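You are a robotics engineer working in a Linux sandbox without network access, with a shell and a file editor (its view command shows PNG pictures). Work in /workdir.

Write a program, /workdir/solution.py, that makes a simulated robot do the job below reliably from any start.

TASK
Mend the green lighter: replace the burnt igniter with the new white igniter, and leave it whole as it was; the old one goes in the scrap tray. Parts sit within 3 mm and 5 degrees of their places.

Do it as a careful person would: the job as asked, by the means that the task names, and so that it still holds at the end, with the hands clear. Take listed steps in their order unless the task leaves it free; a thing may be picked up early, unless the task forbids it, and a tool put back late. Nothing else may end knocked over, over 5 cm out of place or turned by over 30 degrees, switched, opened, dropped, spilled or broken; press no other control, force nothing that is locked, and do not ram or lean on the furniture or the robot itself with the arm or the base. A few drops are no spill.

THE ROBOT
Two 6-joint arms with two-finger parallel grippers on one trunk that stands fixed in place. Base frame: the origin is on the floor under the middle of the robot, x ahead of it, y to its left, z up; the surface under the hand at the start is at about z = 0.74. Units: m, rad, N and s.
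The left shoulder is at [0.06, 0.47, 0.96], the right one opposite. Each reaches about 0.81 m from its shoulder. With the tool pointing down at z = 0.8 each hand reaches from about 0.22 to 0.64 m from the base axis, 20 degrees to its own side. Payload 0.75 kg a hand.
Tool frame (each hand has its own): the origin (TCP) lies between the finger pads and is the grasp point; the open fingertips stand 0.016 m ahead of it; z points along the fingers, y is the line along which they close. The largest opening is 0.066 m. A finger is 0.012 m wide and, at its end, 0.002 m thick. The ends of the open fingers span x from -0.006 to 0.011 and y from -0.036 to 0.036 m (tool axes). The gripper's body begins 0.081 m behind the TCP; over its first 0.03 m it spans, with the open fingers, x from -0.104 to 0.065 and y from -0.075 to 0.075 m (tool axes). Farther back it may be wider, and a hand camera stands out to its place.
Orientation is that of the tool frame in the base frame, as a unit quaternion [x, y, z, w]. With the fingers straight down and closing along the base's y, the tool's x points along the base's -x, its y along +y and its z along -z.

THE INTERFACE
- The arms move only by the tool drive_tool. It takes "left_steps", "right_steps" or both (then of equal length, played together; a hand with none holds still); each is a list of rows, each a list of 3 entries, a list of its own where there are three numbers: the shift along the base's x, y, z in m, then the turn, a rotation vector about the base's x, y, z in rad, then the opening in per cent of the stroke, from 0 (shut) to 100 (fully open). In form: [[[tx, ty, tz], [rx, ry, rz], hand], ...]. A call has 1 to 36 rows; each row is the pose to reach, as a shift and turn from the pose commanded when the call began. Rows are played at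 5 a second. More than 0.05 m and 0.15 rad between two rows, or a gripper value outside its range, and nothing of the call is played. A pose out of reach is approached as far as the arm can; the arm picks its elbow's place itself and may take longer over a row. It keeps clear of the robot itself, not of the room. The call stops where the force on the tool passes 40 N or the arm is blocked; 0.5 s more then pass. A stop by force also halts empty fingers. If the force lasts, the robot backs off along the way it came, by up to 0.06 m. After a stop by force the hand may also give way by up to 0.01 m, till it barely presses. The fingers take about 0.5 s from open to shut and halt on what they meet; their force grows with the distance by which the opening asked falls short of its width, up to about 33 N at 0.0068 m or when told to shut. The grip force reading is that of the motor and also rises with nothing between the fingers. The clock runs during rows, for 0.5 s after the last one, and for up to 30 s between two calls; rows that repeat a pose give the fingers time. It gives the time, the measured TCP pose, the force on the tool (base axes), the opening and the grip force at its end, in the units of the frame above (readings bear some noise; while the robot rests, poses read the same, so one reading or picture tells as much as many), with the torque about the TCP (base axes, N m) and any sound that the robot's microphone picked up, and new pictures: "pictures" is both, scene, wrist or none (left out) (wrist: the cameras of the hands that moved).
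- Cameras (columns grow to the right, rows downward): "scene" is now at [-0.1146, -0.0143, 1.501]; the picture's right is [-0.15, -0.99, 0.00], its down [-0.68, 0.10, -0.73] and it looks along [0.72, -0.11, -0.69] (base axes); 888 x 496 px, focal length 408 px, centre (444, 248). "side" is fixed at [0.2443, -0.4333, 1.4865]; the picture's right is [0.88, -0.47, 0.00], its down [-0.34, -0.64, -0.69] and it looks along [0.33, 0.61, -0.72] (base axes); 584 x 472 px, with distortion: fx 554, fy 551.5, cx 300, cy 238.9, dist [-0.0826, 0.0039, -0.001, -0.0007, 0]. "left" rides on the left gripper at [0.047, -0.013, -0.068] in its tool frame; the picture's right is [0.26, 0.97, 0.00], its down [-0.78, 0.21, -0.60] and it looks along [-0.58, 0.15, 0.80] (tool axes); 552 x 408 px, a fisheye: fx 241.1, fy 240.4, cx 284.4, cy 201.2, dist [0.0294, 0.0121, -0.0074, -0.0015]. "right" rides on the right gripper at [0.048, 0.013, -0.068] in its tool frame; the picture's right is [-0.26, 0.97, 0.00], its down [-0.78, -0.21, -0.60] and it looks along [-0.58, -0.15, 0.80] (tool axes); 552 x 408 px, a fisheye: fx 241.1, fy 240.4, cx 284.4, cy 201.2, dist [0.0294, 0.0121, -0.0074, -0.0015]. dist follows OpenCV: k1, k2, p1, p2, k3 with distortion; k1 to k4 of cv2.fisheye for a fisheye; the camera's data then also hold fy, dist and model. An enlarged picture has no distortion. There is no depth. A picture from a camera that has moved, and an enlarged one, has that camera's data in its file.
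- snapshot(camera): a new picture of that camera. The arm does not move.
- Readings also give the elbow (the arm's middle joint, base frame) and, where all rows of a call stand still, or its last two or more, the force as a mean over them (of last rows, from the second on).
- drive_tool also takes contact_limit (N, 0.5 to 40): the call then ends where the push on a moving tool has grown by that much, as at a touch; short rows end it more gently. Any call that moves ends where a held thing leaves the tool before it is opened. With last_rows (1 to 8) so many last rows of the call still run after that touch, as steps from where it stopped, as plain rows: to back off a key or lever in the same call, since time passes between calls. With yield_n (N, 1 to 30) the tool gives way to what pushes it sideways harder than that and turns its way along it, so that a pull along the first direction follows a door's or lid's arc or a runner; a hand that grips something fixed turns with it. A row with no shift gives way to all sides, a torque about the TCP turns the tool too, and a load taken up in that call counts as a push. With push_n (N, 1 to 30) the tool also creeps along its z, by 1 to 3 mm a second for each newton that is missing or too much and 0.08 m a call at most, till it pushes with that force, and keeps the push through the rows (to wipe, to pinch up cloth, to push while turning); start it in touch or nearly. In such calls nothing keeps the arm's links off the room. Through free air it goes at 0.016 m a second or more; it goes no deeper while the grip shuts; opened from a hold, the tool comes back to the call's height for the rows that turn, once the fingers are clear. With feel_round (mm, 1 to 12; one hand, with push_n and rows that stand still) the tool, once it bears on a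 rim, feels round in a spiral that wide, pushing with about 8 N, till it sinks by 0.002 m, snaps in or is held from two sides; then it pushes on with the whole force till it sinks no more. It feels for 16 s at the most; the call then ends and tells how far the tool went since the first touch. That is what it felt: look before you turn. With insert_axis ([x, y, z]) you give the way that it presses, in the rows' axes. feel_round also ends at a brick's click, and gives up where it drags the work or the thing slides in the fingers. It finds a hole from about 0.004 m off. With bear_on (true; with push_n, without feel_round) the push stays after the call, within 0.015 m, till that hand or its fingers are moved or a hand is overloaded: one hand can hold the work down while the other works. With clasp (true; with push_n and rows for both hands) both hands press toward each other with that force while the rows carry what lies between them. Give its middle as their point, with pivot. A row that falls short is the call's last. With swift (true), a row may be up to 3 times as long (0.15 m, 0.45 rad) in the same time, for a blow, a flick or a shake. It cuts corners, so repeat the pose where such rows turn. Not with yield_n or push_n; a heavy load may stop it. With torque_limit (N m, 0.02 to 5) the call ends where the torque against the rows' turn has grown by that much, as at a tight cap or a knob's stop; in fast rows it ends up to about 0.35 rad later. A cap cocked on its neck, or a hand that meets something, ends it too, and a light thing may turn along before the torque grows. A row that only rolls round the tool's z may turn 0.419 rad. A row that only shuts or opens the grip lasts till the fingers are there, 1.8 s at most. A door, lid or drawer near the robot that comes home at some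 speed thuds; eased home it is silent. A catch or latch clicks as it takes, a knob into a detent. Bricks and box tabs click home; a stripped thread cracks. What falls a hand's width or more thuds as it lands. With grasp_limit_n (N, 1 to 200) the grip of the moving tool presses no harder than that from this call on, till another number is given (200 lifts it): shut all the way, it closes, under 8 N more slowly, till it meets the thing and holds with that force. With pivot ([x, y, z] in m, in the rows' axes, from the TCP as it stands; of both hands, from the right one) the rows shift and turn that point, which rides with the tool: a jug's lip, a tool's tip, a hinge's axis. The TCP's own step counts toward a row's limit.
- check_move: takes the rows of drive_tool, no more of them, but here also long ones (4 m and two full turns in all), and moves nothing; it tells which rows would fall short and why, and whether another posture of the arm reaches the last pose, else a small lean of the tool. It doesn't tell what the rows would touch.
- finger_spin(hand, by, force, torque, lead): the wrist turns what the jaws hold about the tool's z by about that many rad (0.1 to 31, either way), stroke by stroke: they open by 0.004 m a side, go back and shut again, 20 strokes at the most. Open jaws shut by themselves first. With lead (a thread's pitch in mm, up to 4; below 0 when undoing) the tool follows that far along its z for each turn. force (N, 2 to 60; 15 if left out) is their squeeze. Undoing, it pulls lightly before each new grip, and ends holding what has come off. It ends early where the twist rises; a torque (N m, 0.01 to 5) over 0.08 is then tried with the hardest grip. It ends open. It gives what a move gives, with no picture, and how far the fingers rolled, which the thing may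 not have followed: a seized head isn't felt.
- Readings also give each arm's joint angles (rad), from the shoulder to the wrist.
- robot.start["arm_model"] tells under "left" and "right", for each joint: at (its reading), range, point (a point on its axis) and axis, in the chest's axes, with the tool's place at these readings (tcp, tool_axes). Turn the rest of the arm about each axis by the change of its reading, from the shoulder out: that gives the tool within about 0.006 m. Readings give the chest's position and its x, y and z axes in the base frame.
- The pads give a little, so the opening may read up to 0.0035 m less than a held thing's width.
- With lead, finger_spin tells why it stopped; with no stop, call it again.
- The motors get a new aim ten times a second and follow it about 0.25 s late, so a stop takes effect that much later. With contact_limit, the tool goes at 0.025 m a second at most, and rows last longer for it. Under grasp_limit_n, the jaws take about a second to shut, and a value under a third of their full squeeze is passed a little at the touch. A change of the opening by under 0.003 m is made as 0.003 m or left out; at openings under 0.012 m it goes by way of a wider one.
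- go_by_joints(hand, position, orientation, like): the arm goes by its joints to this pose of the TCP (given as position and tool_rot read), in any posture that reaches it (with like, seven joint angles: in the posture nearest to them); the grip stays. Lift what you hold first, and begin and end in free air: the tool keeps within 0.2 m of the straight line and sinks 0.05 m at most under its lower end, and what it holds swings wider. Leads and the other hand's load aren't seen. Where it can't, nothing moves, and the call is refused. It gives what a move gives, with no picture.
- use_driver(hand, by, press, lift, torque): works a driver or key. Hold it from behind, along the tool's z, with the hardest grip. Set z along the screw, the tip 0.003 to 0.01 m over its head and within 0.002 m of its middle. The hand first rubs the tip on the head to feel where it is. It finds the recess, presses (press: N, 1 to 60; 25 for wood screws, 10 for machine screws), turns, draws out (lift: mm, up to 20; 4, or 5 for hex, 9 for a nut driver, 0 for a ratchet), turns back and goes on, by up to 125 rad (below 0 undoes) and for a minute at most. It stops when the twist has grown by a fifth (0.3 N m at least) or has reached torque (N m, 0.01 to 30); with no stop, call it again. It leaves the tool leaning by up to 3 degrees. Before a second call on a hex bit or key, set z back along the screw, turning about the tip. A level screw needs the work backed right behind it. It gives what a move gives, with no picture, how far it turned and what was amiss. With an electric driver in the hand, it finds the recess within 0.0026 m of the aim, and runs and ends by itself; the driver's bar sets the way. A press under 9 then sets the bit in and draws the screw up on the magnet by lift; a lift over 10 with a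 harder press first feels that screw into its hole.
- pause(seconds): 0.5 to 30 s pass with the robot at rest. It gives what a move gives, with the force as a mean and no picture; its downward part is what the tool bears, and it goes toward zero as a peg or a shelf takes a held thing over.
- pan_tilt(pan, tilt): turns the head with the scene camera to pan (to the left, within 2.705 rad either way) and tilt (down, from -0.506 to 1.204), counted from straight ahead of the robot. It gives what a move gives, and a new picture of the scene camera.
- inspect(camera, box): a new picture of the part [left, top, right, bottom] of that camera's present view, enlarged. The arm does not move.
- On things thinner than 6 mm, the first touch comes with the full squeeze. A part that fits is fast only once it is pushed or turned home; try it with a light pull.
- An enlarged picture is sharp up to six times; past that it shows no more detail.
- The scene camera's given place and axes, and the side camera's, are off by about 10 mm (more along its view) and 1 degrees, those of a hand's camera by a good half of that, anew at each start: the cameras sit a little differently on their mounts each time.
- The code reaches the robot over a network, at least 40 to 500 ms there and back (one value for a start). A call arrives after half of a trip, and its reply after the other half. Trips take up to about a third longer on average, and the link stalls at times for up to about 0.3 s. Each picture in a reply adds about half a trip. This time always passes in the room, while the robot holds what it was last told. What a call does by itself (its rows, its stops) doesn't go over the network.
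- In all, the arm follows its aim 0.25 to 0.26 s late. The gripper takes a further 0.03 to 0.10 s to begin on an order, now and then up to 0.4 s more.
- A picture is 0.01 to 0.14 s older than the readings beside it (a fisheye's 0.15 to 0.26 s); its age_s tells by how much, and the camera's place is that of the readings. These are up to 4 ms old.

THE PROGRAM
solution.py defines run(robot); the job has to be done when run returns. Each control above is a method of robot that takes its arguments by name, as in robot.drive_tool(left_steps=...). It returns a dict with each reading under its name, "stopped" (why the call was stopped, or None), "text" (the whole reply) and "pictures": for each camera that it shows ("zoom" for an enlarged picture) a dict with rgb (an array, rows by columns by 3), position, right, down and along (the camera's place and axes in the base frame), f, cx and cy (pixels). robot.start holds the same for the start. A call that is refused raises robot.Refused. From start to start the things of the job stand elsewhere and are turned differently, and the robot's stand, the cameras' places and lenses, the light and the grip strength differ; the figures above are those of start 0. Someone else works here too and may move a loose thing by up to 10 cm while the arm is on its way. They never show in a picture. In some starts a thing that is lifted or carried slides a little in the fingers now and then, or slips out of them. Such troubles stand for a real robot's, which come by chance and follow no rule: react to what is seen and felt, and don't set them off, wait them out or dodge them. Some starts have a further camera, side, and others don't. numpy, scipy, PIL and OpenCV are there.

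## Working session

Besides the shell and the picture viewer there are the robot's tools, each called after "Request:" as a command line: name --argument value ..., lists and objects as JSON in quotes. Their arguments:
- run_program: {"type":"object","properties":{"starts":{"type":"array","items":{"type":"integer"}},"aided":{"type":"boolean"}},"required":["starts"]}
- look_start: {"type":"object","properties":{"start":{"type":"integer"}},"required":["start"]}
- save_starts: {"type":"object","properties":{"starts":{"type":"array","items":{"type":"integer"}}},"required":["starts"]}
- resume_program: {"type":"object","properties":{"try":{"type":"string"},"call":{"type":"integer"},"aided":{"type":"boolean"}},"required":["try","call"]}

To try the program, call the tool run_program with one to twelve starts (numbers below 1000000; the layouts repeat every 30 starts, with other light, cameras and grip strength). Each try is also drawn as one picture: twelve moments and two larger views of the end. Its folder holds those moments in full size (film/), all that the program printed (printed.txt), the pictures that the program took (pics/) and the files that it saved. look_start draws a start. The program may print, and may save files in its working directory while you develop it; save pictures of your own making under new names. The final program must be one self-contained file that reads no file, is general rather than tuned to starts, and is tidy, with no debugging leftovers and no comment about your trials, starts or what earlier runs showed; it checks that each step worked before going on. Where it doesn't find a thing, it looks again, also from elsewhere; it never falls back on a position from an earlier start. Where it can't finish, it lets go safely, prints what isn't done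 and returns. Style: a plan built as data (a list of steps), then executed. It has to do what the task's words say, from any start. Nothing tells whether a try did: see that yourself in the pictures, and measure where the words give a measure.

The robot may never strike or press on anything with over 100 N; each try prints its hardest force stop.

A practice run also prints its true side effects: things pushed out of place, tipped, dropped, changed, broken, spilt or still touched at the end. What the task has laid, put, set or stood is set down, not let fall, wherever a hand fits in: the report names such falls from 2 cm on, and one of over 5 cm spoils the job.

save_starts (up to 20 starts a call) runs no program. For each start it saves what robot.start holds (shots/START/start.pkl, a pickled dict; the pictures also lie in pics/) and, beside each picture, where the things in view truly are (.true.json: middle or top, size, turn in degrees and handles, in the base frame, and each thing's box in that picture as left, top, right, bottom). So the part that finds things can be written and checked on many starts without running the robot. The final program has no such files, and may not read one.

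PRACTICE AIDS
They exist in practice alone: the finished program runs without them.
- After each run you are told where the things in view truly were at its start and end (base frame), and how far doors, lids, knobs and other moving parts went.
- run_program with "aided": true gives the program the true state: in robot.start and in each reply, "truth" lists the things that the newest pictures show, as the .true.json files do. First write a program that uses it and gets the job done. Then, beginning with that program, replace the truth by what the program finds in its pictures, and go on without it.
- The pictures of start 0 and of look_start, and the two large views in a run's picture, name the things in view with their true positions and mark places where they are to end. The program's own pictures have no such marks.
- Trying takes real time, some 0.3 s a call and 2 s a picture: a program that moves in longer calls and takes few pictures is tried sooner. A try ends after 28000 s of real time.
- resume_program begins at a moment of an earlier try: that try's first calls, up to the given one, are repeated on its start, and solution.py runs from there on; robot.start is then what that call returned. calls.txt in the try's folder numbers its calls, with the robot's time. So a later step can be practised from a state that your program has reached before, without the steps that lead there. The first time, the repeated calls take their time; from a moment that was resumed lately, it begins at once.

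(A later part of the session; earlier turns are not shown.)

```bash
cd /workdir && cat src/d_arm.py src/e_est.py; tail -3 solution.py
```

```text
# ---------------------------------------------------------------- the arms

class Arm:
    """One arm, steered joint by joint.

    Each joint comes to rest off its command by a part due to its load and a part due to friction
    against its last motion. Both are learnt from where the moves end, and added to the next commands.
    """
    COMPLIANCE = np.array([1 / 150, 1 / 200, 1 / 400, 0, 0, 0])
    LEAST_STEP = np.array([0.6, 0.5, 1.5, 1, 1, 1]) / 1000
    SCATTER = np.array([0.9, 1.6, 3, 4, 3.5, 4]) / 1000
    FRICTION = np.array([2.2, 22, 5, 0.5, 0.5, 0.5]) / 1000
    FRICTION_DOUBT = np.array([0.7, 5, 2, 1, 1, 1]) / 1000
    LOAD_DOUBT = np.array([10, 15, 10, 40, 20, 40]) / 1000
    LOAD_DRIFT = np.array([8, 20, 20, 80, 30, 80]) / 1000

    def __init__(self, link, hand):
        self.link, self.hand = link, hand
        self.chain = Chain(link.reply["arm_model"][hand], np.array(link.reply["chest position"]))
        self.error, self.mount = np.zeros(9), MOUNT[hand]
        self.read()
        self.opening = min(self.width, STROKE)
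        self.lag = np.c_[np.zeros(6), self.FRICTION]
        self.restart()

    def read(self):
        reply, hand = self.link.reply, self.hand
        tcp = Pose(reply[hand + "_position"], Rotation.from_quat(reply[hand + "_tool_rot"]).as_matrix())
        q = np.array(reply[hand + "_joint angles"])[Chain.JOINTS]
        here, J = self.chain.forward(q)
        weight = np.array([80, 80, 80, 0.3, 0.3, 0.3])
        self.q = q + np.linalg.solve(J.T * weight @ J + np.eye(6), J.T * weight @ here.twist_to(tcp))
        self.width, self.effort = reply[hand + "_grip_width"], np.linalg.norm(reply[hand + "_contact_force"])

    def restart(self):
        """At the start and after a stop, the robot's command is the pose that it reads."""
        self.command, self.anchor = self.q.copy(), None
        self.doubt = np.c_[self.LOAD_DOUBT, self.FRICTION_DOUBT][..., None] ** 2 * np.eye(2)

    @property
    def pose(self):
        """The best estimate of where the fingertips truly are."""
        return (self.chain.forward(self.q + self.error[:6])[0] @ TIP).shifted(self.error[6:])

    @property
    def fingers(self):
        """The fingers, cut into convex pieces."""
        pose, heights, pieces = self.pose, np.arange(0, 0.085, 0.012), []
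        for side in (-1, 1):
            cuts = [finger_section(self.width, side, up, 0.6 * max(0, up - 0.035)) for up in heights]
            pieces += [pose(np.vstack(pair)) for pair in zip(cuts, cuts[1:])]
        return pieces

    def joints_for(self, pose, near):
        """The readings at which the fingertips have this pose; None if it is out of reach."""
        tcp = pose.shifted(-self.error[6:]) @ TIP.inv()
        q = self.chain.inverse(tcp, near + self.error[:6])
        solved = np.abs(self.chain.forward(q)[0].twist_to(tcp)).max() < 1e-4
        q = q - self.error[:6]
        return q if solved and np.all((self.chain.range[:, 0] + 0.05 < q) & (q < self.chain.range[:, 1] - 0.05)) else None

    def play(self, commands, opening=None, rest=1):
        """Runs through joint commands, and then stands still for `rest` rows."""
        self.opening = self.opening if opening is None else opening
        path = [self.command]
        for q in commands:
            gap = self.chain.forward(path[-1])[0].twist_to(self.chain.forward(q)[0])
            n = int(max(np.linalg.norm(gap[:3]) / 0.04, np.linalg.norm(gap[3:]) / 0.125)) + 1
            path += list(np.linspace(path[-1], q, n + 1)[1:])
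        path = path[1:] + path[-1:] * rest
        for first in range(0, len(path), 36):
            origin, part = self.chain.forward(self.command)[0], path[first:first + 36]
            twists = [origin.twist_to(self.chain.forward(q)[0]).round(4) for q in part]
            rows = [[twist[:3].tolist(), twist[3:].tolist(), 100 * self.opening / STROKE] for twist in twists]
            self.link.call("drive_tool", **{self.hand + "_steps": rows})
            self.command = self.chain.inverse(origin.nudged(twists[-1]), part[-1])

    def move(self, goal, opening=None, free=True):
        """Takes the fingertips to a pose in a straight line; `free` says that nothing is touched on the way."""
        start, q0 = self.pose, self.q
        twist = start.twist_to(goal)
        n = int(max(np.linalg.norm(twist[:3]) / 0.025, np.linalg.norm(twist[3:]) / 0.11)) + 1
        q, lead, heading, commands = q0, self.command - q0, np.zeros(6), []
        for i in range(1, n + 1):
            target = self.joints_for(start.nudged(twist * i / n), q)
            if target is None:
                raise Trouble(f"the {self.hand} hand can't reach there")
            turns = np.abs(target - q) > self.LEAST_STEP
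            heading = np.where(turns, np.sign(target - q), heading)
            lead = np.where(turns, self.lag[:, 0] + self.lag[:, 1] * heading, lead)
            q = np.where(turns, target, q)
            commands.append(q + lead)
        self.anchor = None
        self.play(commands, opening)
        self.doubt[:, 0, 0] += (self.LOAD_DRIFT * np.abs(self.q - q0).max()) ** 2 + (0.2 * self.SCATTER) ** 2
        if free:
            self._learn(heading)

    def _learn(self, heading):
        """One Kalman step for each joint that was moved."""
        terms = np.c_[heading != 0, heading]
        surprise = (self.command - self.q - (self.lag * terms).sum(1)) * terms[:, 0]
        self.doubt[:, 0, 0] += np.maximum(np.abs(surprise) - 4 * self.SCATTER, 0) ** 2
        spread = np.einsum("jab,jb->ja", self.doubt, terms)
        gain = spread / ((spread * terms).sum(1) + self.SCATTER ** 2)[:, None]
        self.lag += gain * surprise[:, None]
        self.doubt -= gain[:, :, None] * spread[:, None]

    def push(self, force):
        """The three big joints push this force, from the place where the pushing began."""
        self.anchor = self.q if self.anchor is None else self.anchor
        torque = self.chain.forward(self.anchor)[1][:3].T @ force
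        lead = self.lag[:, 0] + self.lag[:, 1] * np.clip(torque, -1, 1) + torque * self.COMPLIANCE
        self.play([np.where(self.COMPLIANCE > 0, self.anchor + lead, self.command)])

    def relax(self):
        if self.anchor is not None:
            self.anchor = None
            self.push(np.zeros(3))
            self.anchor = None

    def jaws(self, opening):
        self.relax()
        self.play([self.command], opening, rest=4)


class Link:
    """The robot, with its last readings and the sounds heard."""

    def __init__(self, robot):
        self.robot, self.reply, self.sounds = robot, robot.start, []
        self.arms = [Arm(self, hand) for hand in HANDS]

    def call(self, control, **arguments):
        try:
            reply = getattr(self.robot, control)(**arguments)
        except self.robot.Refused as refusal:
            raise Trouble(f"{control} was refused: {refusal}") from None
        self.sounds += [line for line in reply["text"].splitlines() if line.startswith("heard")]
        if "left_position" in reply:
            self.reply = reply
            for arm in self.arms:
                arm.read()
        if reply["stopped"]:
            for arm in self.arms:
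                arm.restart()
            raise Trouble(f"a move was stopped: {reply['stopped']}")
        return reply

    def heard(self, sound):
        return any(sound in line for line in self.sounds)

# ---------------------------------------------------------------- where things are

def robust_fit(A, y, weight, information, pull, scale):
    """Least squares with a prior, giving little weight to residuals beyond `scale`."""
    x = np.zeros(A.shape[1])
    for s in (scale, scale / 2, scale / 4, scale / 8):
        w = weight / (1 + ((A @ x - y) / max(s, 0.5)) ** 2) ** 2
        total = A.T @ (A * w[:, None]) + information
        x = np.linalg.solve(total, A.T @ (w * y) + pull)
    return x, total


def find_mount(picture, hand, width):
    """The hand camera's pose in the fingertips' frame, from the fingers' outline; None if they aren't found."""
    edges, nominal = finger_edges(width), MOUNT[hand]
    points, picture.pose = edges.rings[::3, 0], nominal
    normal = unit(picture.project(points + 1e-4 * edges.along[::3]) - picture.project(points))[:, ::-1] * [-1, 1]
    light = np.log(cv2.GaussianBlur(picture.rgb.sum(2), (0, 0), 1.2) + 60)
    span = np.arange(-14, 15) * MM
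    shifts = np.stack(np.meshgrid(span, span, span[::2]), -1).reshape(-1, 3) @ nominal.R.T
    uv = picture.project(points - shifts[:, None])
    score = np.clip(sample(light, uv + 2 * normal) - sample(light, uv - 2 * normal), -0.4, 0.4).mean(1)
    picture.pose = nominal.shifted(shifts[score.argmax()])
    information = np.diag(1 / np.array([0.02] * 3 + [0.05] * 3) ** 2)
    for reach in (4, 3, 2, 2):
        X, slope, off, found = picture.measure(edges, Pose(), reach)
        A = -np.c_[slope, np.cross(X - picture.pose.p, slope)]
        x, _ = robust_fit(A, off, found, information, information @ picture.pose.twist_to(nominal), reach)
        picture.pose = picture.pose.nudged(x)
    return picture.pose if np.mean(found & (np.abs(off) < 0.6)) > 0.6 else None


class Part:
    """A thing whose pose is tracked: in the room, or relative to the hand or the part that bears it.

    `foot` is the height of its underside in its own frame, `seat` its place in the lighter,
    and `from_afar` its shape for the head's camera, where that differs. A `fallen` part may lie askew.
    """

    def __init__(self, name, shape, grip=None, foot=0.0, seat=None, from_afar=None):
        self.name, self.shape, self.grip, self.foot, self.seat = name, shape, grip, foot * MM, seat
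        self.from_afar, self.frame, self.bearer, self.fallen = from_afar, None, None, False

    @property
    def pose(self):
        return self.bearer.pose @ self.frame if self.bearer else self.frame

    @property
    def held(self):
        return isinstance(self.bearer, Arm)

    @property
    def body(self):
        return self.pose(points_of(self.shape))

    @property
    def middle(self):
        """The middle of its plain outline, in its own frame."""
        points = points_of([edges for edges in self.shape if not edges.faint])
        return (points.min(0) + points.max(0)) / 2

    def attach(self, bearer, pose):
        self.frame, self.bearer = bearer.pose.inv() @ pose, bearer


class Tracker:
    """One Kalman filter over the errors of the arms' readings and the parts' poses."""
    ARM_ERROR = np.array([0.012, 0.012, 0.015, 0.04, 0.04, 0.04, 0.002, 0.002, 0.002])
    ARM_DRIFT = np.array([0.001, 0.002, 0.002, 0.004, 0.004, 0.004, 0.001, 0.001, 0.001])

    def __init__(self, arms, parts):
        self.arms, self.parts = arms, parts
        self.slots = {arm: slice(9 * i, 9 * i + 9) for i, arm in enumerate(arms)}
        self.slots.update({part: slice(18 + 6 * i, 24 + 6 * i) for i, part in enumerate(parts)})
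        self.cov = np.diag(np.r_[self.ARM_ERROR, self.ARM_ERROR, np.full(6 * len(parts), 0.01)] ** 2)
        self.seen_from = {arm: arm.q.copy() for arm in arms}

    def _reset(self, part, spread):
        slot = self.slots[part]
        self.cov[slot], self.cov[:, slot] = 0, 0
        self.cov[slot, slot] = np.diag(np.square(spread))

    def lay(self, part, pose, floor, shift=0.003, turn=0.03):
        """The part lies on a floor at this height, within about `shift` and `turn` of the pose."""
        part.frame, part.bearer = Pose.flat(*pose.p[:2], floor - part.foot, pose.yaw), None
        self._reset(part, [shift, shift, *((0.005, 0.1, 0.15) if part.fallen else (2e-4, 1e-3, 2e-3)), turn])

    def hold(self, part, arm):
        """The part moves with the hand from now on."""
        part.attach(arm, part.pose)
        part.fallen = False
        self._reset(part, [0.001] * 3 + [0.02] * 3)

    def loosen(self, part, shift):
        """The part may have moved by about this much: on its floor, or mostly along the pads that hold it."""
        normal, play, twist = (part.bearer.pose.R[:, 1], 0.3, 0.5) if part.held else (UP, 0.0, 2.0)
        across = np.outer(normal, normal)
        along = np.eye(3) - across
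        turn = twist * shift / np.ptp(points_of(part.shape), axis=0).max()
        slot = self.slots[part]
        self.cov[slot, slot] += block_diag((along + play ** 2 * across) * shift ** 2,
                                           (across + play ** 2 * along) * turn ** 2)

    def _rows(self, points, slope, camera, part):
        """How each measured edge offset depends on the filter's state."""
        A = np.zeros((len(points), len(self.cov)))
        A[:, self.slots[part]] = np.c_[slope, np.cross(points - part.pose.p, slope)]
        for arm, sign in [(camera, -1)] + [(part.bearer, 1)] * part.held:
            tcp, J = arm.chain.forward(arm.q + arm.error[:6])
            A[:, self.slots[arm]] += sign * np.c_[np.c_[slope, np.cross(points - tcp.p, slope)] @ J, slope]
        return A

    def _apply(self, x):
        for part in self.parts:
            twist = x[self.slots[part]].reshape(2, 3)
            if part.held:
                part.frame = part.frame.nudged((twist @ part.bearer.pose.R).ravel())
            elif part.frame and not part.bearer:
                part.frame = part.frame.nudged(twist.ravel())
        for arm in self.arms:
            arm.error = arm.error + x[self.slots[arm]]

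    def fit(self, camera, picture, part, reach, least):
        """Fits the part to a picture of this arm's camera, seeking its edges within `reach` pixels.

        Says whether at least the share `least` of the edges in view was found; if not, nothing is changed.
        """
        for arm in self.arms:
            moved = min(np.abs(arm.q - self.seen_from[arm]).max(), 1.0)
            self.cov[self.slots[arm], self.slots[arm]] += np.diag(self.ARM_DRIFT ** 2) * (0.01 + moved)
            self.seen_from[arm] = arm.q.copy()
        errors, frames = [arm.error for arm in self.arms], [other.frame for other in self.parts]
        information, change = np.linalg.inv(self.cov), np.zeros(len(self.cov))
        for r in [r for r in (48, 34, 24, 16, 11, 8, 6, 4, 3) if r <= reach] + [2, 2]:
            picture.pose = camera.pose @ camera.mount
            measured = [picture.measure(edges, part.pose, r) for edges in part.shape]
            points, slope, off, found = map(np.concatenate, zip(*measured))
            A = self._rows(points, slope, camera, part)
            x, total = robust_fit(A, off, found * 1.0, information, -information @ change, r)
            self._apply(x)
            change += x
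        plain = np.repeat([not edges.faint for edges in part.shape], [len(m[0]) for m in measured])
        good = np.sum(plain & found & (np.abs(A @ x - off) < 1.0))
        self.quality = good / max(1, plain.sum()), good, change @ information @ change
        if good >= max(12, least * plain.sum()):
            self.cov = np.linalg.inv(total)
            return True
        for arm, error in zip(self.arms, errors):
            arm.error = error
        for other, frame in zip(self.parts, frames):
            other.frame = frame
        return False
    return _carry(s,arm,pose,free)
Job.carry=carry
SLIP={(1,4):0.6,(3,1):0.8,(5,3):0.6,(6,3):0.6,(7,4):0.97,(8,4):0.55,(9,4):0.5,(11,4):0.35}
```

Request:
run_program --starts '[16,17]' --aided true

```text
start 16: the program ran to its end; ended at 611 s after 579 calls; force stops 3, the hardest at 40 N; side effects: gl shell was pushed out of place; picture: runs/060_start16/film.png
truly, at the start (base frame, m): white igniter middle [0.485, 0.285, 0.757], turned -90.0 degrees; green case cover middle [0.572, 0.202, 0.771], turned -90.0 degrees; nose collar middle [0.565, 0.116, 0.764], turned 88.0 degrees; scrap tray top [0.485, -0.135, 0.755], turned -90.0 degrees; scrap tray middle [0.485, -0.135, 0.762], turned -90.0 degrees; gas lighter board middle [0.555, 0.12, 0.745], turned -90.0 degrees; green lighter middle [0.572, 0.146, 0.76], turned -90.0 degrees
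truly, at the end (base frame, m): gas tank middle [0.357, 0.07, 0.752], turned -87.0 degrees; white igniter middle [0.371, 0.026, 0.755], turned -87.0 degrees; red trigger middle [0.37, -0.013, 0.753], turned -88.0 degrees; green case cover middle [0.378, 0.133, 0.756], turned -84.0 degrees; nose collar middle [0.364, -0.165, 0.752], turned 3.0 degrees; burnt igniter middle [0.487, -0.132, 0.761], turned -90.0 degrees; scrap tray top [0.485, -0.135, 0.755], turned -90.0 degrees; scrap tray middle [0.485, -0.135, 0.762], turned -90.0 degrees; green lighter middle [0.368, -0.038, 0.749], turned -87.0 degrees; gas lighter board middle [0.555, 0.12, 0.745], turned -90.0 degrees
TROUBLE 1 call 42 dropped on purpose
TROUBLE 3 call 154 dropped on purpose
TROUBLE 5 call 205 dropped on purpose
TROUBLE 6 call 265 dropped on purpose
TROUBLE 7 call 314 dropped on purpose
TROUBLE 8 call 379 dropped on purpose
TROUBLE 9 call 450 dropped on purpose
TROUBLE 9 call 475 the left hand doesn't get to the cover
TROUBLE 9 call 492 a move was stopped: stopped in row 2 (left hand): the force on the tool passed its limit at 40 N (the readings are from after the stop); the commanded pose is n
TROUBLE 9 call 518 the left hand doesn't get to the cover
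TROUBLE 9 call 544 a move was stopped: stopped in row 2 (left hand): the force on the tool passed its limit at 40 N (the readings are from after the stop); the commanded pose is n
  regroup: a move was stopped: stopped in row 1 (left hand): the force on the tool passed its limit at 40 N (th
TROUBLE 9 call 574 the left hand doesn't get to the cover
NOT DONE 9
0@0 1@12 2@69 f14 3@125 f6 4@162 5@187 6@236 7@293 8@358 9@429 cpu 48

start 17: the program ran to its end; ended at 805 s after 634 calls; force stops 0; side effects: none; picture: runs/060_start17/film.png
truly, at the start (base frame, m): white igniter middle [0.485, 0.284, 0.757], turned -90.0 degrees; red trigger middle [0.575, 0.171, 0.764], turned -90.0 degrees; green case cover middle [0.572, 0.202, 0.771], turned -90.0 degrees; nose collar middle [0.565, 0.116, 0.764], turned 88.0 degrees; scrap tray top [0.485, -0.135, 0.755], turned -90.0 degrees; scrap tray middle [0.485, -0.135, 0.762], turned -90.0 degrees; green lighter middle [0.572, 0.146, 0.76], turned -90.0 degrees; gas lighter board middle [0.555, 0.12, 0.745], turned -90.0 degrees
truly, at the end (base frame, m): white igniter middle [0.578, 0.209, 0.766], turned -91.0 degrees; red trigger middle [0.574, 0.171, 0.764], turned -91.0 degrees; green case cover middle [0.572, 0.201, 0.771], turned -91.0 degrees; nose collar middle [0.564, 0.115, 0.764], turned 179.0 degrees; burnt igniter middle [0.487, -0.134, 0.761], turned -90.0 degrees; scrap tray top [0.485, -0.135, 0.755], turned -90.0 degrees; scrap tray middle [0.485, -0.135, 0.762], turned -90.0 degrees; green lighter middle [0.571, 0.145, 0.76], turned -91.0 degrees; gas lighter board middle [0.555, 0.12, 0.745], turned -90.0 degrees
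TROUBLE 1 call 34 dropped on purpose
TROUBLE 1 call 52 a move was stopped: stopped in row 2 (left hand): the held thing left the tool; the commanded pose is now the measured one
TROUBLE 3 call 176 dropped on purpose
TROUBLE 5 call 231 dropped on purpose
TROUBLE 6 call 276 dropped on purpose
TROUBLE 6 call 281 the burnt igniter is out of reach
TROUBLE 7 call 349 dropped on purpose
TROUBLE 8 call 413 dropped on purpose
TROUBLE 9 call 469 dropped on purpose
TROUBLE 11 call 602 dropped on purpose
MENDED
0@0 1@12 2@83 f22 3@139 f6 4@184 5@209 6@259 7@316 8@388 9@448 f6 10@515 f18 11@583 12@633 cpu 59
```

```bash
cd /workdir && awk '/=== 9 /{c++} c>=1' runs/060_start16/log.txt | cut -c1-260 | head -150
```

```text
=== 9 close the cover (call 429)
  #430 t466 R n14 tip[334.2 -290.8 914.6] F[9 3 -2] w40.9  e[-18 15 18 37 -13 -69] miss [4.2 9.2 14.6 2.3 -1.8 0.2] 
  #431 t469 L n13 tip[365.5 57.7 825.8] F[-7 9 1] w65.9  e[-9 16 -17 43 -1 -43] miss [-3.8 5.5 -16.6 2.2 0.8 -0.1] 
    fit[223] #432 L board r11 ok 1.00 n90 chi0 d[-0.7 0.1 -0.7 -0.1 0.1 0.1] tipd[0.4 0.2 0.3] 
    seek lighter 0.94 [362.2 -46.8 740.0][0.0 0.0 -6.3]
    fit[224] #432 L lighter r4 ok 1.00 n156 chi1 d[1.6 -1.8 0.8 -0.0 0.1 1.3] tipd[0.1 0.8 -0.7] [364.0 -47.7 740.0][0.0 0.0 -5.0]
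  #433 t472 L n9 tip[374.7 243.6 847.0] F[8 -4 -4] w65.9  e[-12 -17 5 44 -2 -50] miss [4.8 -1.1 7.0 -0.6 -1.0 0.4] 
    fit[225] #434 L board r11 ok 1.00 n75 chi0 d[0.6 0.3 0.6 0.0 -0.1 -0.0] tipd[-0.4 -0.3 -0.2] 
    seek cover 0.98 [371.3 145.3 727.0][0.0 0.0 1.3]
    fit[226] #434 L cover r4 ok 0.99 n183 chi1 d[-1.3 0.6 -0.8 0.1 -0.1 -1.0] tipd[0.1 -0.3 0.6] [369.9 145.5 727.0][0.0 -0.0 0.2]
  #435 t474 L n5 tip[367.7 169.7 788.2] F[-6 4 4] w65.9  e[-7 18 -22 36 6 -37] miss [-4.0 2.2 -7.3 0.4 0.5 0.0] 
    fit[227] #436 L cover r4 ok 0.99 n183 chi0 d[0.1 -0.6 -0.2 0.0 0.0 -0.1] tipd[0.0 0.0 0.2] [370.0 145.0 727.0][0.0 -0.0 0.1]
    fit[228] #436 L board r6 ok 1.00 n61 chi0 d[-0.1 0.0 0.0 0.0 -0.0 -0.0] tipd[0.1 -0.0 0.0] 
  #437 t476 L n2 tip[370.7 168.8 768.6] F[-6 4 4] w65.9  e[-14 13 -21 46 4 -52] miss [-1.1 1.9 -2.8 0.5 0.3 0.1] 
    fit[229] #438 L cover r4 ok 0.99 n183 chi0 d[0.2 0.1 -0.1 0.0 0.0 0.1] tipd[-0.0 -0.0 0.1] [370.2 145.0 727.0][0.0 0.0 0.2]
    fit[230] #438 L board r6 ok 1.00 n43 chi0 d[0.0 0.1 -0.0 -0.0 0.0 0.0] tipd[-0.0 0.0 -0.0] 
  #439 t477 L n2 tip[373.6 167.5 758.5] F[-5 4 4] w65.9  e[-10 14 -18 42 5 -51] miss [1.7 0.5 0.0 -0.1 -0.0 0.3] 
  #440 t478 L n2 tip[373.9 166.1 751.9] F[-3 2 4] w65.9  e[-8 20 -17 47 7 -52] miss [2.0 -0.9 2.5 -0.1 -0.5 -0.1] 
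  #441 t479 L n2 tip[372.2 166.3 746.0] F[2 -2 3] w65.9  e[-8 17 -3 43 6 -52] miss [0.3 -0.8 0.5 -0.1 -0.0 0.1] 
    fit[231] #442 L cover r4 ok 0.99 n183 chi0 d[0.2 0.0 -0.1 0.0 0.0 -0.0] tipd[-0.0 -0.0 0.1] [370.4 145.1 727.0][0.0 0.0 0.1]
    fit[232] #442 L board r6 ok 1.00 n30 chi0 d[0.2 0.0 0.1 -0.0 -0.0 0.0] tipd[-0.2 -0.0 -0.0] 
  #443 t481 L n5 tip[371.8 166.4 745.7] F[-2 1 6] w49.6  e[-9 16 -3 47 6 -55]
    fit[233] #444 L cover(held) r4 ok 0.99 n166 chi0 d[-0.1 0.0 -0.3 0.1 0.1 0.1] tipd[0.0 0.0 0.0] [370.2 145.1 726.7][0.1 0.1 0.2]
    fit[234] #444 L board r6 ok 1.00 n21 chi0 d[-0.0 -0.1 0.0 0.0 -0.0 -0.0] tipd[-0.0 -0.0 -0.0] 
  #445 t482 L n2 tip[372.5 165.7 753.5] F[5 -3 -8] w49.6  e[-9 -20 -4 47 5 -50] miss [0.7 -0.7 3.8 -0.2 -0.3 -0.2] touch
  #446 t483 L n2 tip[372.8 165.8 761.6] F[5 -4 -7] w49.6  e[-9 -20 -4 46 6 -51] miss [1.0 -0.6 3.9 -0.2 -0.3 -0.1] touch
  #447 t484 L n3 tip[373.2 164.8 795.9] F[-1 -1 -7] w49.6  e[-8 -21 -14 41 -1 -39] miss [1.4 -1.6 4.9 -0.4 -0.4 -0.6] 
### SLIP cover 0.5
  #448 t486 L n5 tip[401.4 82.0 787.6] F[-7 8 2] w49.6  e[-2 15 -24 31 7 -30] miss [-0.9 3.2 -5.9 0.2 0.6 0.2] 
  #449 t487 L n3 tip[401.7 81.5 787.1] F[-7 7 1] w57.5  e[-3 11 -20 33 5 -32]
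  #450 t489 L n5 tip[401.2 81.1 787.1] F[-7 6 3] w0.0  e[-3 10 -17 34 1 -35]
   TRUTH white ign [374 19 755] y-95 t0 | green cas [390 116 756] y-84 t26 | nose coll [347 -164 752] y-8 t90 | scrap tra [485 -135 762] y-90 t0 | green lig [363 -44 749] y-95 t0 | red trigg [368 -19 753] y-95 t0 | gas tank [365 65 752] y-95 t0 | burnt ign [48
   TRUTH white ign [374 19 755] y-95 t0 | green cas [390 116 756] y-84 t26 | nose coll [347 -164 752] y-8 t90 | scrap tra [485 -135 762] y-90 t0 | green lig [363 -44 749] y-95 t0 | red trigg [368 -19 753] y-95 t0 | gas tank [365 65 752] y-95 t0 | burnt ign [48
!!! TROUBLE dropped on purpose
  #451 t491 L n5 tip[401.4 80.9 786.8] F[-2 4 3] w12.0  e[-5 10 -17 39 4 -37]
  #452 t492 L n2 tip[403.9 79.6 800.5] F[-1 2 -6] w12.0  e[-5 -35 -7 43 -4 -38] miss [2.5 -1.2 1.8 0.2 -0.2 -0.2] touch
  #453 t493 L n2 tip[402.4 79.1 808.4] F[9 -7 -5] w12.0  e[-5 -33 2 35 -1 -28] miss [1.0 -1.7 1.7 -0.1 -0.1 -0.3] 
=== 9 close the cover (call 453)
  #454 t495 L n5 tip[401.6 158.0 844.3] F[9 -6 -4] w65.9  e[-10 -24 0 34 -1 -34] miss [0.5 -1.1 4.3 -0.3 -0.3 -0.1] 
    fit[235] #455 L board r11 ok 1.00 n105 chi1 d[-0.3 0.5 0.2 0.1 -0.0 -0.1] tipd[0.3 -0.6 -0.2] 
    seek cover 0.92 [399.8 55.0 727.0][0.0 0.0 8.8]
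    fit[236] #455 L cover r4 ok 0.96 n176 chi9 d[-5.1 0.6 8.8 0.2 0.5 -3.9] tipd[0.2 0.0 -0.3] [394.9 55.6 735.4][0.2 0.5 5.0]
  #456 t497 L n5 tip[395.5 77.6 797.4] F[-7 7 3] w65.9  e[-4 0 1 47 -15 -46] miss [0.5 -0.0 -6.6 0.9 0.6 0.0] 
    fit[237] #457 L cover r4 ok 0.87 n160 chi5 d[-0.6 -1.7 -1.6 -0.3 1.7 0.2] tipd[0.2 0.0 1.1] [394.6 54.0 734.9][-0.0 2.1 5.1]
    fit[238] #457 L board r6 ok 1.00 n72 chi0 d[0.3 0.1 0.1 -0.0 -0.0 0.0] tipd[-0.3 0.0 -0.1] 
  #458 t498 L n2 tip[395.8 76.3 780.5] F[0 0 3] w65.9  e[-9 3 14 49 -11 -48] miss [1.0 0.2 1.1 -0.1 -0.2 0.0] 
    fit[239] #459 L cover r4 ok 0.86 n158 chi0 d[-0.2 -0.2 0.1 -0.1 0.3 -0.1] tipd[0.0 0.0 -0.0] [394.1 53.9 734.9][-0.1 2.5 5.0]
    fit[240] #459 L board r6 ok 1.00 n60 chi0 d[0.1 0.0 0.0 -0.0 -0.0 0.0] tipd[-0.1 0.0 -0.0] 
  #460 t499 L n2 tip[395.5 75.8 768.5] F[-4 3 4] w65.9  e[-9 6 0 53 -14 -51] miss [0.8 -0.2 2.2 -0.0 -0.2 -0.1] 
  #461 t500 L n2 tip[397.4 75.0 763.0] F[1 0 5] w65.9  e[-7 15 0 53 -13 -55] miss [2.8 -1.0 5.7 -0.4 -0.5 0.3] 
  #462 t501 L n2 tip[398.1 73.5 762.4] F[-3 6 15] w65.9  e[-2 30 1 48 -13 -61] miss [3.4 -2.5 9.1 -0.8 -0.5 0.7] 
    fit[241] #463 L cover r4 ok 0.83 n152 chi5 d[1.3 -1.7 0.8 -0.2 0.6 0.7] tipd[-0.2 0.2 -0.7] [395.1 52.4 735.0][-0.3 3.1 5.7]
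    fit[242] #463 L board r6 ok 1.00 n50 chi0 d[0.1 -0.0 0.0 0.0 -0.0 -0.0] tipd[-0.1 -0.0 -0.0] 
  #464 t502 L n2 tip[394.1 75.8 761.6] F[2 0 -5] w65.9  e[-2 -24 -5 43 -4 -43] miss [-1.5 1.1 -4.7 0.2 0.2 -0.1] 
  #465 t504 L n2 tip[395.0 74.8 761.1] F[-5 8 15] w65.9  e[-2 35 -6 51 -15 -60] miss [-0.6 0.1 3.8 -0.1 0.1 0.2] 
  #466 t504 L n2 tip[396.2 71.9 761.2] F[-3 7 22] w65.9  e[-3 51 -8 38 -10 -59] miss [0.6 -2.7 7.9 -0.9 -0.2 0.7] 
    fit[243] #467 L cover r4 ok 0.82 n151 chi3 d[0.2 -2.1 0.2 -0.1 0.1 0.9] tipd[-0.0 0.1 -0.2] [395.2 50.5 735.0][-0.3 3.2 6.7]
    fit[244] #467 L board r6 ok 1.00 n50 chi1 d[-0.3 0.0 -0.1 0.0 0.0 0.0] tipd[0.3 -0.0 0.1] 
  #468 t506 L n2 tip[395.8 72.8 760.8] F[1 0 2] w65.8  e[-3 -8 -4 38 2 -52] miss [0.3 0.1 -5.5 0.1 0.1 0.4] 
  #469 t507 L n2 tip[396.4 72.3 760.4] F[-10 10 22] w65.9  e[-6 44 -1 38 -17 -58] miss [0.9 -0.5 3.1 -0.3 0.3 0.3] 
  #470 t508 L n2 tip[396.9 71.9 760.1] F[3 4 31] w65.9  e[1 54 14 41 -22 -65] miss [1.4 -0.8 6.8 -0.4 0.1 0.3] 
    fit[245] #471 L cover r4 ok 0.81 n149 chi0 d[0.7 -0.3 0.0 -0.0 0.0 0.2] tipd[-0.0 0.0 -0.0] [396.0 50.2 735.0][-0.3 3.2 6.9]
    fit[246] #471 L board r6 ok 1.00 n50 chi0 d[0.2 0.0 0.1 -0.0 -0.0 0.0] tipd[-0.2 0.0 -0.0] 
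  #472 t509 L n2 tip[393.8 74.7 760.5] F[8 -7 2] w65.9  e[-3 -2 8 44 -6 -63] miss [-2.1 2.2 -5.9 0.6 0.3 0.2] 
  #473 t510 L n2 tip[395.1 72.1 760.6] F[-4 6 23] w65.9  e[-9 56 -9 42 -13 -58] miss [-0.9 -0.3 3.3 -0.2 -0.2 -0.3] 
  #474 t511 L n2 tip[396.2 71.3 760.4] F[-10 11 30] w65.9  e[-7 70 -11 31 -16 -53] miss [0.2 -1.1 7.1 -0.7 -0.1 0.1] 
    fit[247] #475 L cover r4 ok 0.81 n149 chi0 d[-0.0 -0.6 -0.1 -0.0 0.0 0.4] tipd[0.0 -0.0 0.1] [395.7 49.6 735.0][-0.4 3.2 7.3]
    fit[248] #475 L board r6 ok 1.00 n50 chi0 d[-0.0 0.0 -0.0 -0.0 0.0 0.0] tipd[-0.0 0.0 -0.0] 
   TRUTH white ign [375 15 755] y-92 t0 | green cas [390 111 756] y-82 t26 | nose coll [351 -165 752] y-3 t90 | scrap tra [485 -135 762] y-90 t0 | green lig [367 -48 749] y-93 t0 | red trigg [370 -23 753] y-93 t0 | gas tank [365 60 752] y-92 t0 | burnt ign [48
!!! TROUBLE the left hand doesn't get to the cover
  #476 t512 L n5 tip[396.5 71.2 760.5] F[-8 10 29] w65.9  e[-6 70 -10 31 -16 -53]
  #477 t514 L n2 tip[395.4 73.2 760.9] F[0 0 2] w65.9  e[-7 -3 -2 45 -8 -63] miss [-1.0 2.0 -11.6 1.0 0.7 0.2] touch
  #478 t515 L n3 tip[389.1 79.7 765.3] F[8 -7 -6] w65.9  e[-9 -27 4 51 -8 -57] miss [-7.3 8.5 -27.7 2.6 1.9 -0.4] 
  #479 t516 L n3 tip[394.6 72.5 792.0] F[0 -1 -5] w65.9  e[-10 -25 -15 52 -9 -54] miss [-1.9 1.3 -1.0 0.3 -0.1 -0.6] 
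=== 9 close the cover (call 479)
  #480 t518 L n5 tip[386.4 146.2 852.1] F[6 -7 -4] w65.9  e[-14 -13 -3 36 -4 -48] miss [-2.4 -2.5 4.3 -0.7 -0.4 -0.2] 
    fit[249] #481 L board r11 ok 1.00 n106 chi1 d[-0.9 0.4 -0.5 0.1 0.1 -0.1] tipd[0.7 -0.6 0.2] 
    seek cover 0.92 [396.8 55.7 727.0][0.0 0.0 8.8]
    fit[250] #481 L cover r4 ok 0.92 n170 chi8 d[-4.0 0.2 6.5 2.2 -4.7 -4.1] tipd[0.2 0.1 -0.5] [393.0 56.2 732.9][1.8 -4.9 4.7]
  #482 t520 L n5 tip[388.7 82.0 792.1] F[-4 5 3] w65.9  e[-6 17 -21 46 -11 -46] miss [-2.7 4.4 -10.0 1.2 0.7 -0.2] 
    fit[251] #483 L cover r4 ok 0.85 n157 chi4 d[0.2 -2.3 -1.3 -0.3 1.3 0.3] tipd[-0.0 0.4 0.8] [393.3 54.2 732.4][1.6 -3.6 5.0]
    fit[252] #483 L board r6 ok 1.00 n82 chi2 d[0.7 0.0 0.7 -0.1 0.0 0.1] tipd[-0.8 0.2 -0.7] 
  #484 t521 L n2 tip[392.2 78.3 775.9] F[-6 6 4] w65.9  e[-8 17 -24 47 -10 -48] miss [0.9 2.4 -1.0 0.1 0.1 0.2] 
    fit[253] #485 L cover r4 ok 0.84 n155 chi2 d[-1.2 0.4 0.8 -0.4 0.7 -0.1] tipd[0.0 0.1 -0.6] [391.2 54.9 732.0][1.3 -2.5 4.8]
    fit[254] #485 L board r6 ok 1.00 n62 chi3 d[-0.8 0.1 -0.4 0.0 0.1 0.0] tipd[0.8 0.0 0.2] 
  #486 t522 L n2 tip[392.0 76.4 764.0] F[-8 6 4] w65.9  e[-10 16 -20 57 -9 -59] miss [0.9 -0.1 -0.2 0.2 -0.1 0.2] 
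  #487 t523 L n2 tip[394.0 74.3 763.6] F[-2 2 13] w65.9  e[-9 32 -2 58 -13 -66] miss [3.0 -2.2 8.5 -0.6 -0.5 0.4] 
  #488 t524 L n2 tip[395.6 72.7 763.5] F[-4 5 22] w65.9  e[-8 54 -3 49 -9 -71] miss [4.5 -3.8 12.4 -1.2 -0.7 1.0] 
    fit[255] #489 L cover r4 NO 0.68 n126 chi16 d[0.0 -0.0 0.0 0.0 0.0 0.0] tipd[0.0 0.0 0.0] 
    fit[256] #489 L cover r11 ok 0.80 n148 chi3 d[5.5 -3.5 -0.1 -0.1 -0.1 2.6] tipd[-0.1 0.0 0.2] [397.3 51.4 732.2][1.2 -2.5 7.4]
    fit[257] #489 L board r6 ok 1.00 n54 chi1 d[0.5 -0.1 0.2 -0.0 -0.0 -0.0] tipd[-0.5 0.0 -0.1] 
  #490 t525 L n2 tip[396.2 72.0 763.2] F[-10 10 20] w65.9  e[-1 48 -12 39 -10 -52] miss [1.1 -1.1 -0.9 -0.3 0.3 0.2] 
  #491 t526 L n2 tip[398.2 69.5 763.5] F[-2 4 32] w65.9  e[-2 67 5 40 -13 -62] miss [3.1 -3.5 8.4 -0.9 -0.5 0.3] 
  #492 t528 L n2 tip[398.8 68.6 764.1] F[-1 2 6] w65.9 stopped in row 2 (left hand): the force on the tool passed its limit at 40 N (the readings are from after the stop); the commanded pose is now the mea
   TRUTH white ign [379 12 755] y-91 t0 | green cas [390 109 756] y-80 t26 | nose coll [360 -166 752] y-1 t90 | scrap tra [485 -135 762] y-90 t0 | green lig [372 -51 749] y-91 t0 | red trigg [375 -26 753] y-91 t0 | gas tank [368 57 752] y-91 t0 | burnt ign [48
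!!! TROUBLE a move was stopped: stopped in row 2 (left hand): the force on the tool passed its limit at 40 N (the readings are from after the stop); the commanded pose is now the measured one
  #493 t529 L n5 tip[398.9 68.5 764.4] F[0 0 2] w65.9  e[0 0 0 -2 0 0]
  #494 t530 L n2 tip[396.4 68.7 764.2] F[-1 1 0] w65.9  e[1 -8 1 8 2 -14] miss [-2.5 0.2 -12.2 0.1 0.5 -0.7] touch
  #495 t531 L n3 tip[395.9 67.0 773.9] F[2 -2 -6] w65.9  e[-1 -27 -6 -7 3 11] miss [-3.0 -1.5 -19.1 0.1 0.9 -1.4] 
  #496 t532 L n2 tip[399.2 69.2 791.0] F[7 -7 -6] w65.9  e[0 -31 8 -6 3 4] miss [0.3 0.8 -2.0 0.1 0.2 0.3] 
=== 9 close the cover (call 496)
  #497 t534 L n5 tip[389.1 150.7 849.0] F[8 -7 -4] w65.9  e[0 -25 8 -10 -1 6] miss [1.4 1.1 2.7 -0.4 0.0 0.3] 
    fit[258] #498 L board r11 ok 1.00 n105 chi0 d[-0.3 -0.1 0.1 0.0 -0.0 -0.1] tipd[0.3 -0.2 -0.0] 
    seek cover 0.93 [400.3 49.7 727.0][0.0 0.0 11.3]
    fit[259] #498 L cover r4 ok 0.94 n173 chi6 d[-3.5 0.6 6.6 1.4 -2.5 -3.6] tipd[0.2 0.1 -0.6] [397.0 50.6 732.9][1.2 -2.6 7.8]
  #499 t536 L n5 tip[394.8 73.5 794.5] F[-5 7 3] w65.9  e[7 5 1 -8 -10 13] miss [-0.2 1.3 -7.3 0.7 0.5 -0.3] 
    fit[260] #500 L cover r4 ok 0.86 n158 chi2 d[-0.3 -1.7 -1.1 -0.3 0.9 0.1] tipd[0.2 0.3 0.7] [396.9 49.2 732.4][1.0 -1.7 7.9]
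    fit[261] #500 L board r6 ok 1.00 n76 chi0 d[0.3 -0.0 0.1 -0.0 -0.0 -0.0] tipd[-0.3 0.0 -0.1] 
  #501 t538 L n2 tip[395.8 71.4 776.5] F[0 0 4] w65.9  e[-1 3 18 14 -10 -9] miss [1.0 0.6 -0.7 0.4 -0.2 0.1] 
    fit[262] #502 L cover r4 ok 0.85 n156 chi0 d[-0.4 -0.4 0.2 -0.1 0.3 0.0] tipd[0.0 0.0 -0.1] [396.1 48.9 732.4][0.9 -1.3 7.9]
    fit[263] #502 L board r6 ok 1.00 n64 chi0 d[-0.2 0.1 -0.1 -0.0 0.0 0.0] tipd[0.1 0.0 0.1] 
  #503 t539 L n2 tip[393.9 71.1 766.9] F[2 -2 5] w65.9  e[-2 14 7 8 -2 -5] miss [-0.7 0.5 2.5 -0.2 -0.3 0.1] 
  #504 t540 L n2 tip[395.6 69.0 763.0] F[-7 7 12] w65.9  e[-2 30 -5 7 -7 -12] miss [1.0 -1.6 7.7 -0.6 -0.3 0.4] 
  #505 t541 L n2 tip[397.8 66.5 762.8] F[-9 10 21] w65.9  e[0 50 -2 -9 -7 -8] miss [3.2 -4.1 11.4 -1.3 -0.4 0.7] 
    fit[264] #506 L cover r4 ok 0.70 n129 chi11 d[3.8 -0.6 -0.4 0.0 -0.5 2.3] tipd[-0.3 -0.0 0.3] [399.8 48.3 732.5][1.0 -1.7 10.1]
    fit[265] #506 L board r6 ok 1.00 n54 chi0 d[0.1 -0.0 0.1 0.0 -0.0 -0.0] tipd[-0.1 0.0 -0.0] 
  #507 t542 L n2 tip[397.0 67.8 763.4] F[6 -6 4] w65.8  e[4 2 16 -12 -1 -4] miss [-0.1 -2.0 -1.0 -0.3 0.2 0.4] 
  #508 t543 L n2 tip[397.5 67.6 763.0] F[-5 4 27] w65.9  e[-1 63 16 -13 -16 -13] miss [0.4 -2.3 7.7 -0.6 0.1 0.2] 
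  #509 t544 L n2 tip[400.0 65.9 763.3] F[-7 7 39] w65.9  e[-3 85 16 -14 -10 -20] miss [2.9 -4.0 11.9 -1.0 -0.7 0.4] 
    fit[266] #510 L cover r4 ok 0.83 n152 chi3 d[1.0 -2.9 0.3 -0.0 0.1 0.1] tipd[-0.1 0.3 -0.3] [400.6 45.7 732.5][1.0 -1.6 10.2]
    fit[267] #510 L board r6 ok 1.00 n57 chi0 d[-0.1 -0.1 0.0 0.0 -0.0 -0.0] tipd[0.1 -0.0 0.0] 
  #511 t546 L n2 tip[403.5 59.2 775.3] F[0 1 -6] w65.9  e[3 46 22 -15 -11 -19] miss [5.4 -8.0 11.0 -1.2 -0.7 0.4] 
  #512 t547 L n3 tip[397.6 66.6 763.2] F[2 -2 10] w65.9  e[-2 109 24 -22 -10 -25] miss [-0.5 -0.6 7.9 -0.8 0.0 0.8] 
  #513 t548 L n2 tip[399.1 65.1 763.2] F[-7 8 20] w65.9  e[-2 135 10 -28 -16 -24] miss [1.0 -2.1 11.9 -0.9 -0.3 0.3] 
    fit[268] #514 L cover r4 ok 0.82 n150 chi0 d[-0.1 -0.1 0.2 -0.0 0.1 -0.1] tipd[-0.0 0.1 -0.2] [400.6 45.6 732.5][1.0 -1.4 10.1]
    fit[269] #514 L board r6 ok 1.00 n57 chi0 d[-0.0 -0.1 0.0 0.0 -0.0 -0.0] tipd[0.1 -0.0 0.0] 
  #515 t549 L n2 tip[398.4 66.5 763.3] F[-5 3 3] w65.9  e[-4 86 18 -14 -7 -30] miss [0.3 -0.7 -1.1 0.2 -0.0 0.2] 
  #516 t550 L n2 tip[398.4 67.0 762.2] F[6 -3 26] w65.9  e[0 152 16 -32 -6 -36] miss [0.3 -0.2 6.8 -0.9 0.1 1.2] 
  #517 t551 L n2 tip[398.8 65.6 762.7] F[-6 10 34] w65.9  e[7 179 -2 -49 -7 -15] miss [0.7 -1.6 11.4 -1.2 -0.5 0.1] 
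    fit[270] #518 L cover r4 ok 0.78 n144 chi3 d[-0.1 -0.0 0.7 -0.1 -0.1 0.0] tipd[-0.1 0.2 -0.6] [400.4 45.8 732.5][0.9 -1.5 10.2]
    fit[271] #518 L board r6 ok 1.00 n56 chi0 d[-0.2 0.1 -0.1 0.0 0.0 0.0] tipd[0.2 -0.0 0.1] 
   TRUTH white ign [385 5 755] y-89 t0 | green cas [389 107 757] y-79 t24 | nose coll [371 -166 752] y1 t90 | scrap tra [485 -135 762] y-90 t0 | green lig [380 -59 749] y-90 t0 | red trigg [382 -33 754] y-90 t0 | gas tank [373 49 752] y-90 t1 | burnt ign [487 
!!! TROUBLE the left hand doesn't get to the cover
  #519 t552 L n5 tip[399.0 65.5 762.1] F[-4 9 36] w65.9  e[6 179 -2 -51 -5 -13]
  #520 t554 L n2 tip[398.6 66.2 762.8] F[0 2 8] w65.9  e[4 104 16 -24 -12 -18] miss [-0.4 0.7 -11.3 1.3 0.2 -1.0] touch
  #521 t555 L n3 tip[393.9 72.9 761.9] F[7 -8 -2] w65.9  e[-2 68 32 -18 -12 -24] miss [-5.1 7.4 -31.1 3.1 1.7 -0.9] 
  #522 t556 L n3 tip[397.7 66.5 782.3] F[-1 2 -7] w65.9  e[-2 42 39 -4 -21 -32] miss [-1.3 1.0 -10.7 1.2 0.7 -0.5] 
  #523 t557 L n2 tip[400.2 62.4 794.8] F[4 -2 -5] w65.9  e[-3 37 46 -8 -25 -26] miss [1.2 -3.1 1.8 -0.1 -0.1 -0.5] 
=== 9 close the cover (call 523)
  #524 t558 L n5 tip[392.0 134.3 857.6] F[8 -7 -2] w65.9  e[0 36 80 -38 -51 -25] miss [3.3 -9.3 11.2 -1.8 0.9 0.1] 
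    fit[272] #525 L board r11 ok 1.00 n112 chi0 d[-0.4 0.2 -0.0 0.0 0.0 -0.0] tipd[0.3 -0.2 -0.0] 
    seek cover 0.95 [399.3 53.0 727.0][0.0 0.0 11.3]
    fit[273] #525 L cover r4 ok 0.94 n173 chi4 d[-3.0 -0.5 6.0 1.0 -1.1 -2.5] tipd[0.2 0.3 -0.8] [396.6 53.1 732.1][0.9 -1.2 8.9]
  #526 t561 L n5 tip[389.9 82.0 795.2] F[-6 7 4] w65.9  e[4 91 26 -31 -28 0] miss [-4.7 7.2 -5.7 0.9 -0.8 -1.1] 
    fit[274] #527 L cover r4 ok 0.87 n160 chi2 d[-0.6 -1.6 -0.9 -0.5 1.5 0.1] tipd[0.2 0.3 0.6] [396.2 51.8 731.7][0.6 0.2 9.0]
    fit[275] #527 L board r6 ok 1.00 n76 chi0 d[0.2 -0.1 0.1 0.0 -0.0 -0.0] tipd[-0.2 0.0 -0.1] 
  #528 t562 L n2 tip[394.4 75.3 777.4] F[-7 6 2] w65.9  e[-5 100 15 -9 -15 -32] miss [-0.1 1.7 1.0 0.3 -0.5 0.7] 
    fit[276] #529 L cover r4 ok 0.86 n158 chi2 d[-0.3 -0.4 0.8 -0.4 0.4 -0.0] tipd[-0.1 0.1 -0.5] [395.6 51.5 732.1][0.2 0.8 9.0]
    fit[277] #529 L board r6 ok 1.00 n64 chi0 d[-0.2 0.1 -0.1 -0.0 0.0 0.0] tipd[0.2 0.0 0.0] 
  #530 t563 L n2 tip[392.6 77.0 763.7] F[-6 6 4] w65.9  e[-2 106 9 -8 -24 -33] miss [-1.7 3.4 0.1 0.4 0.2 0.0] 
```

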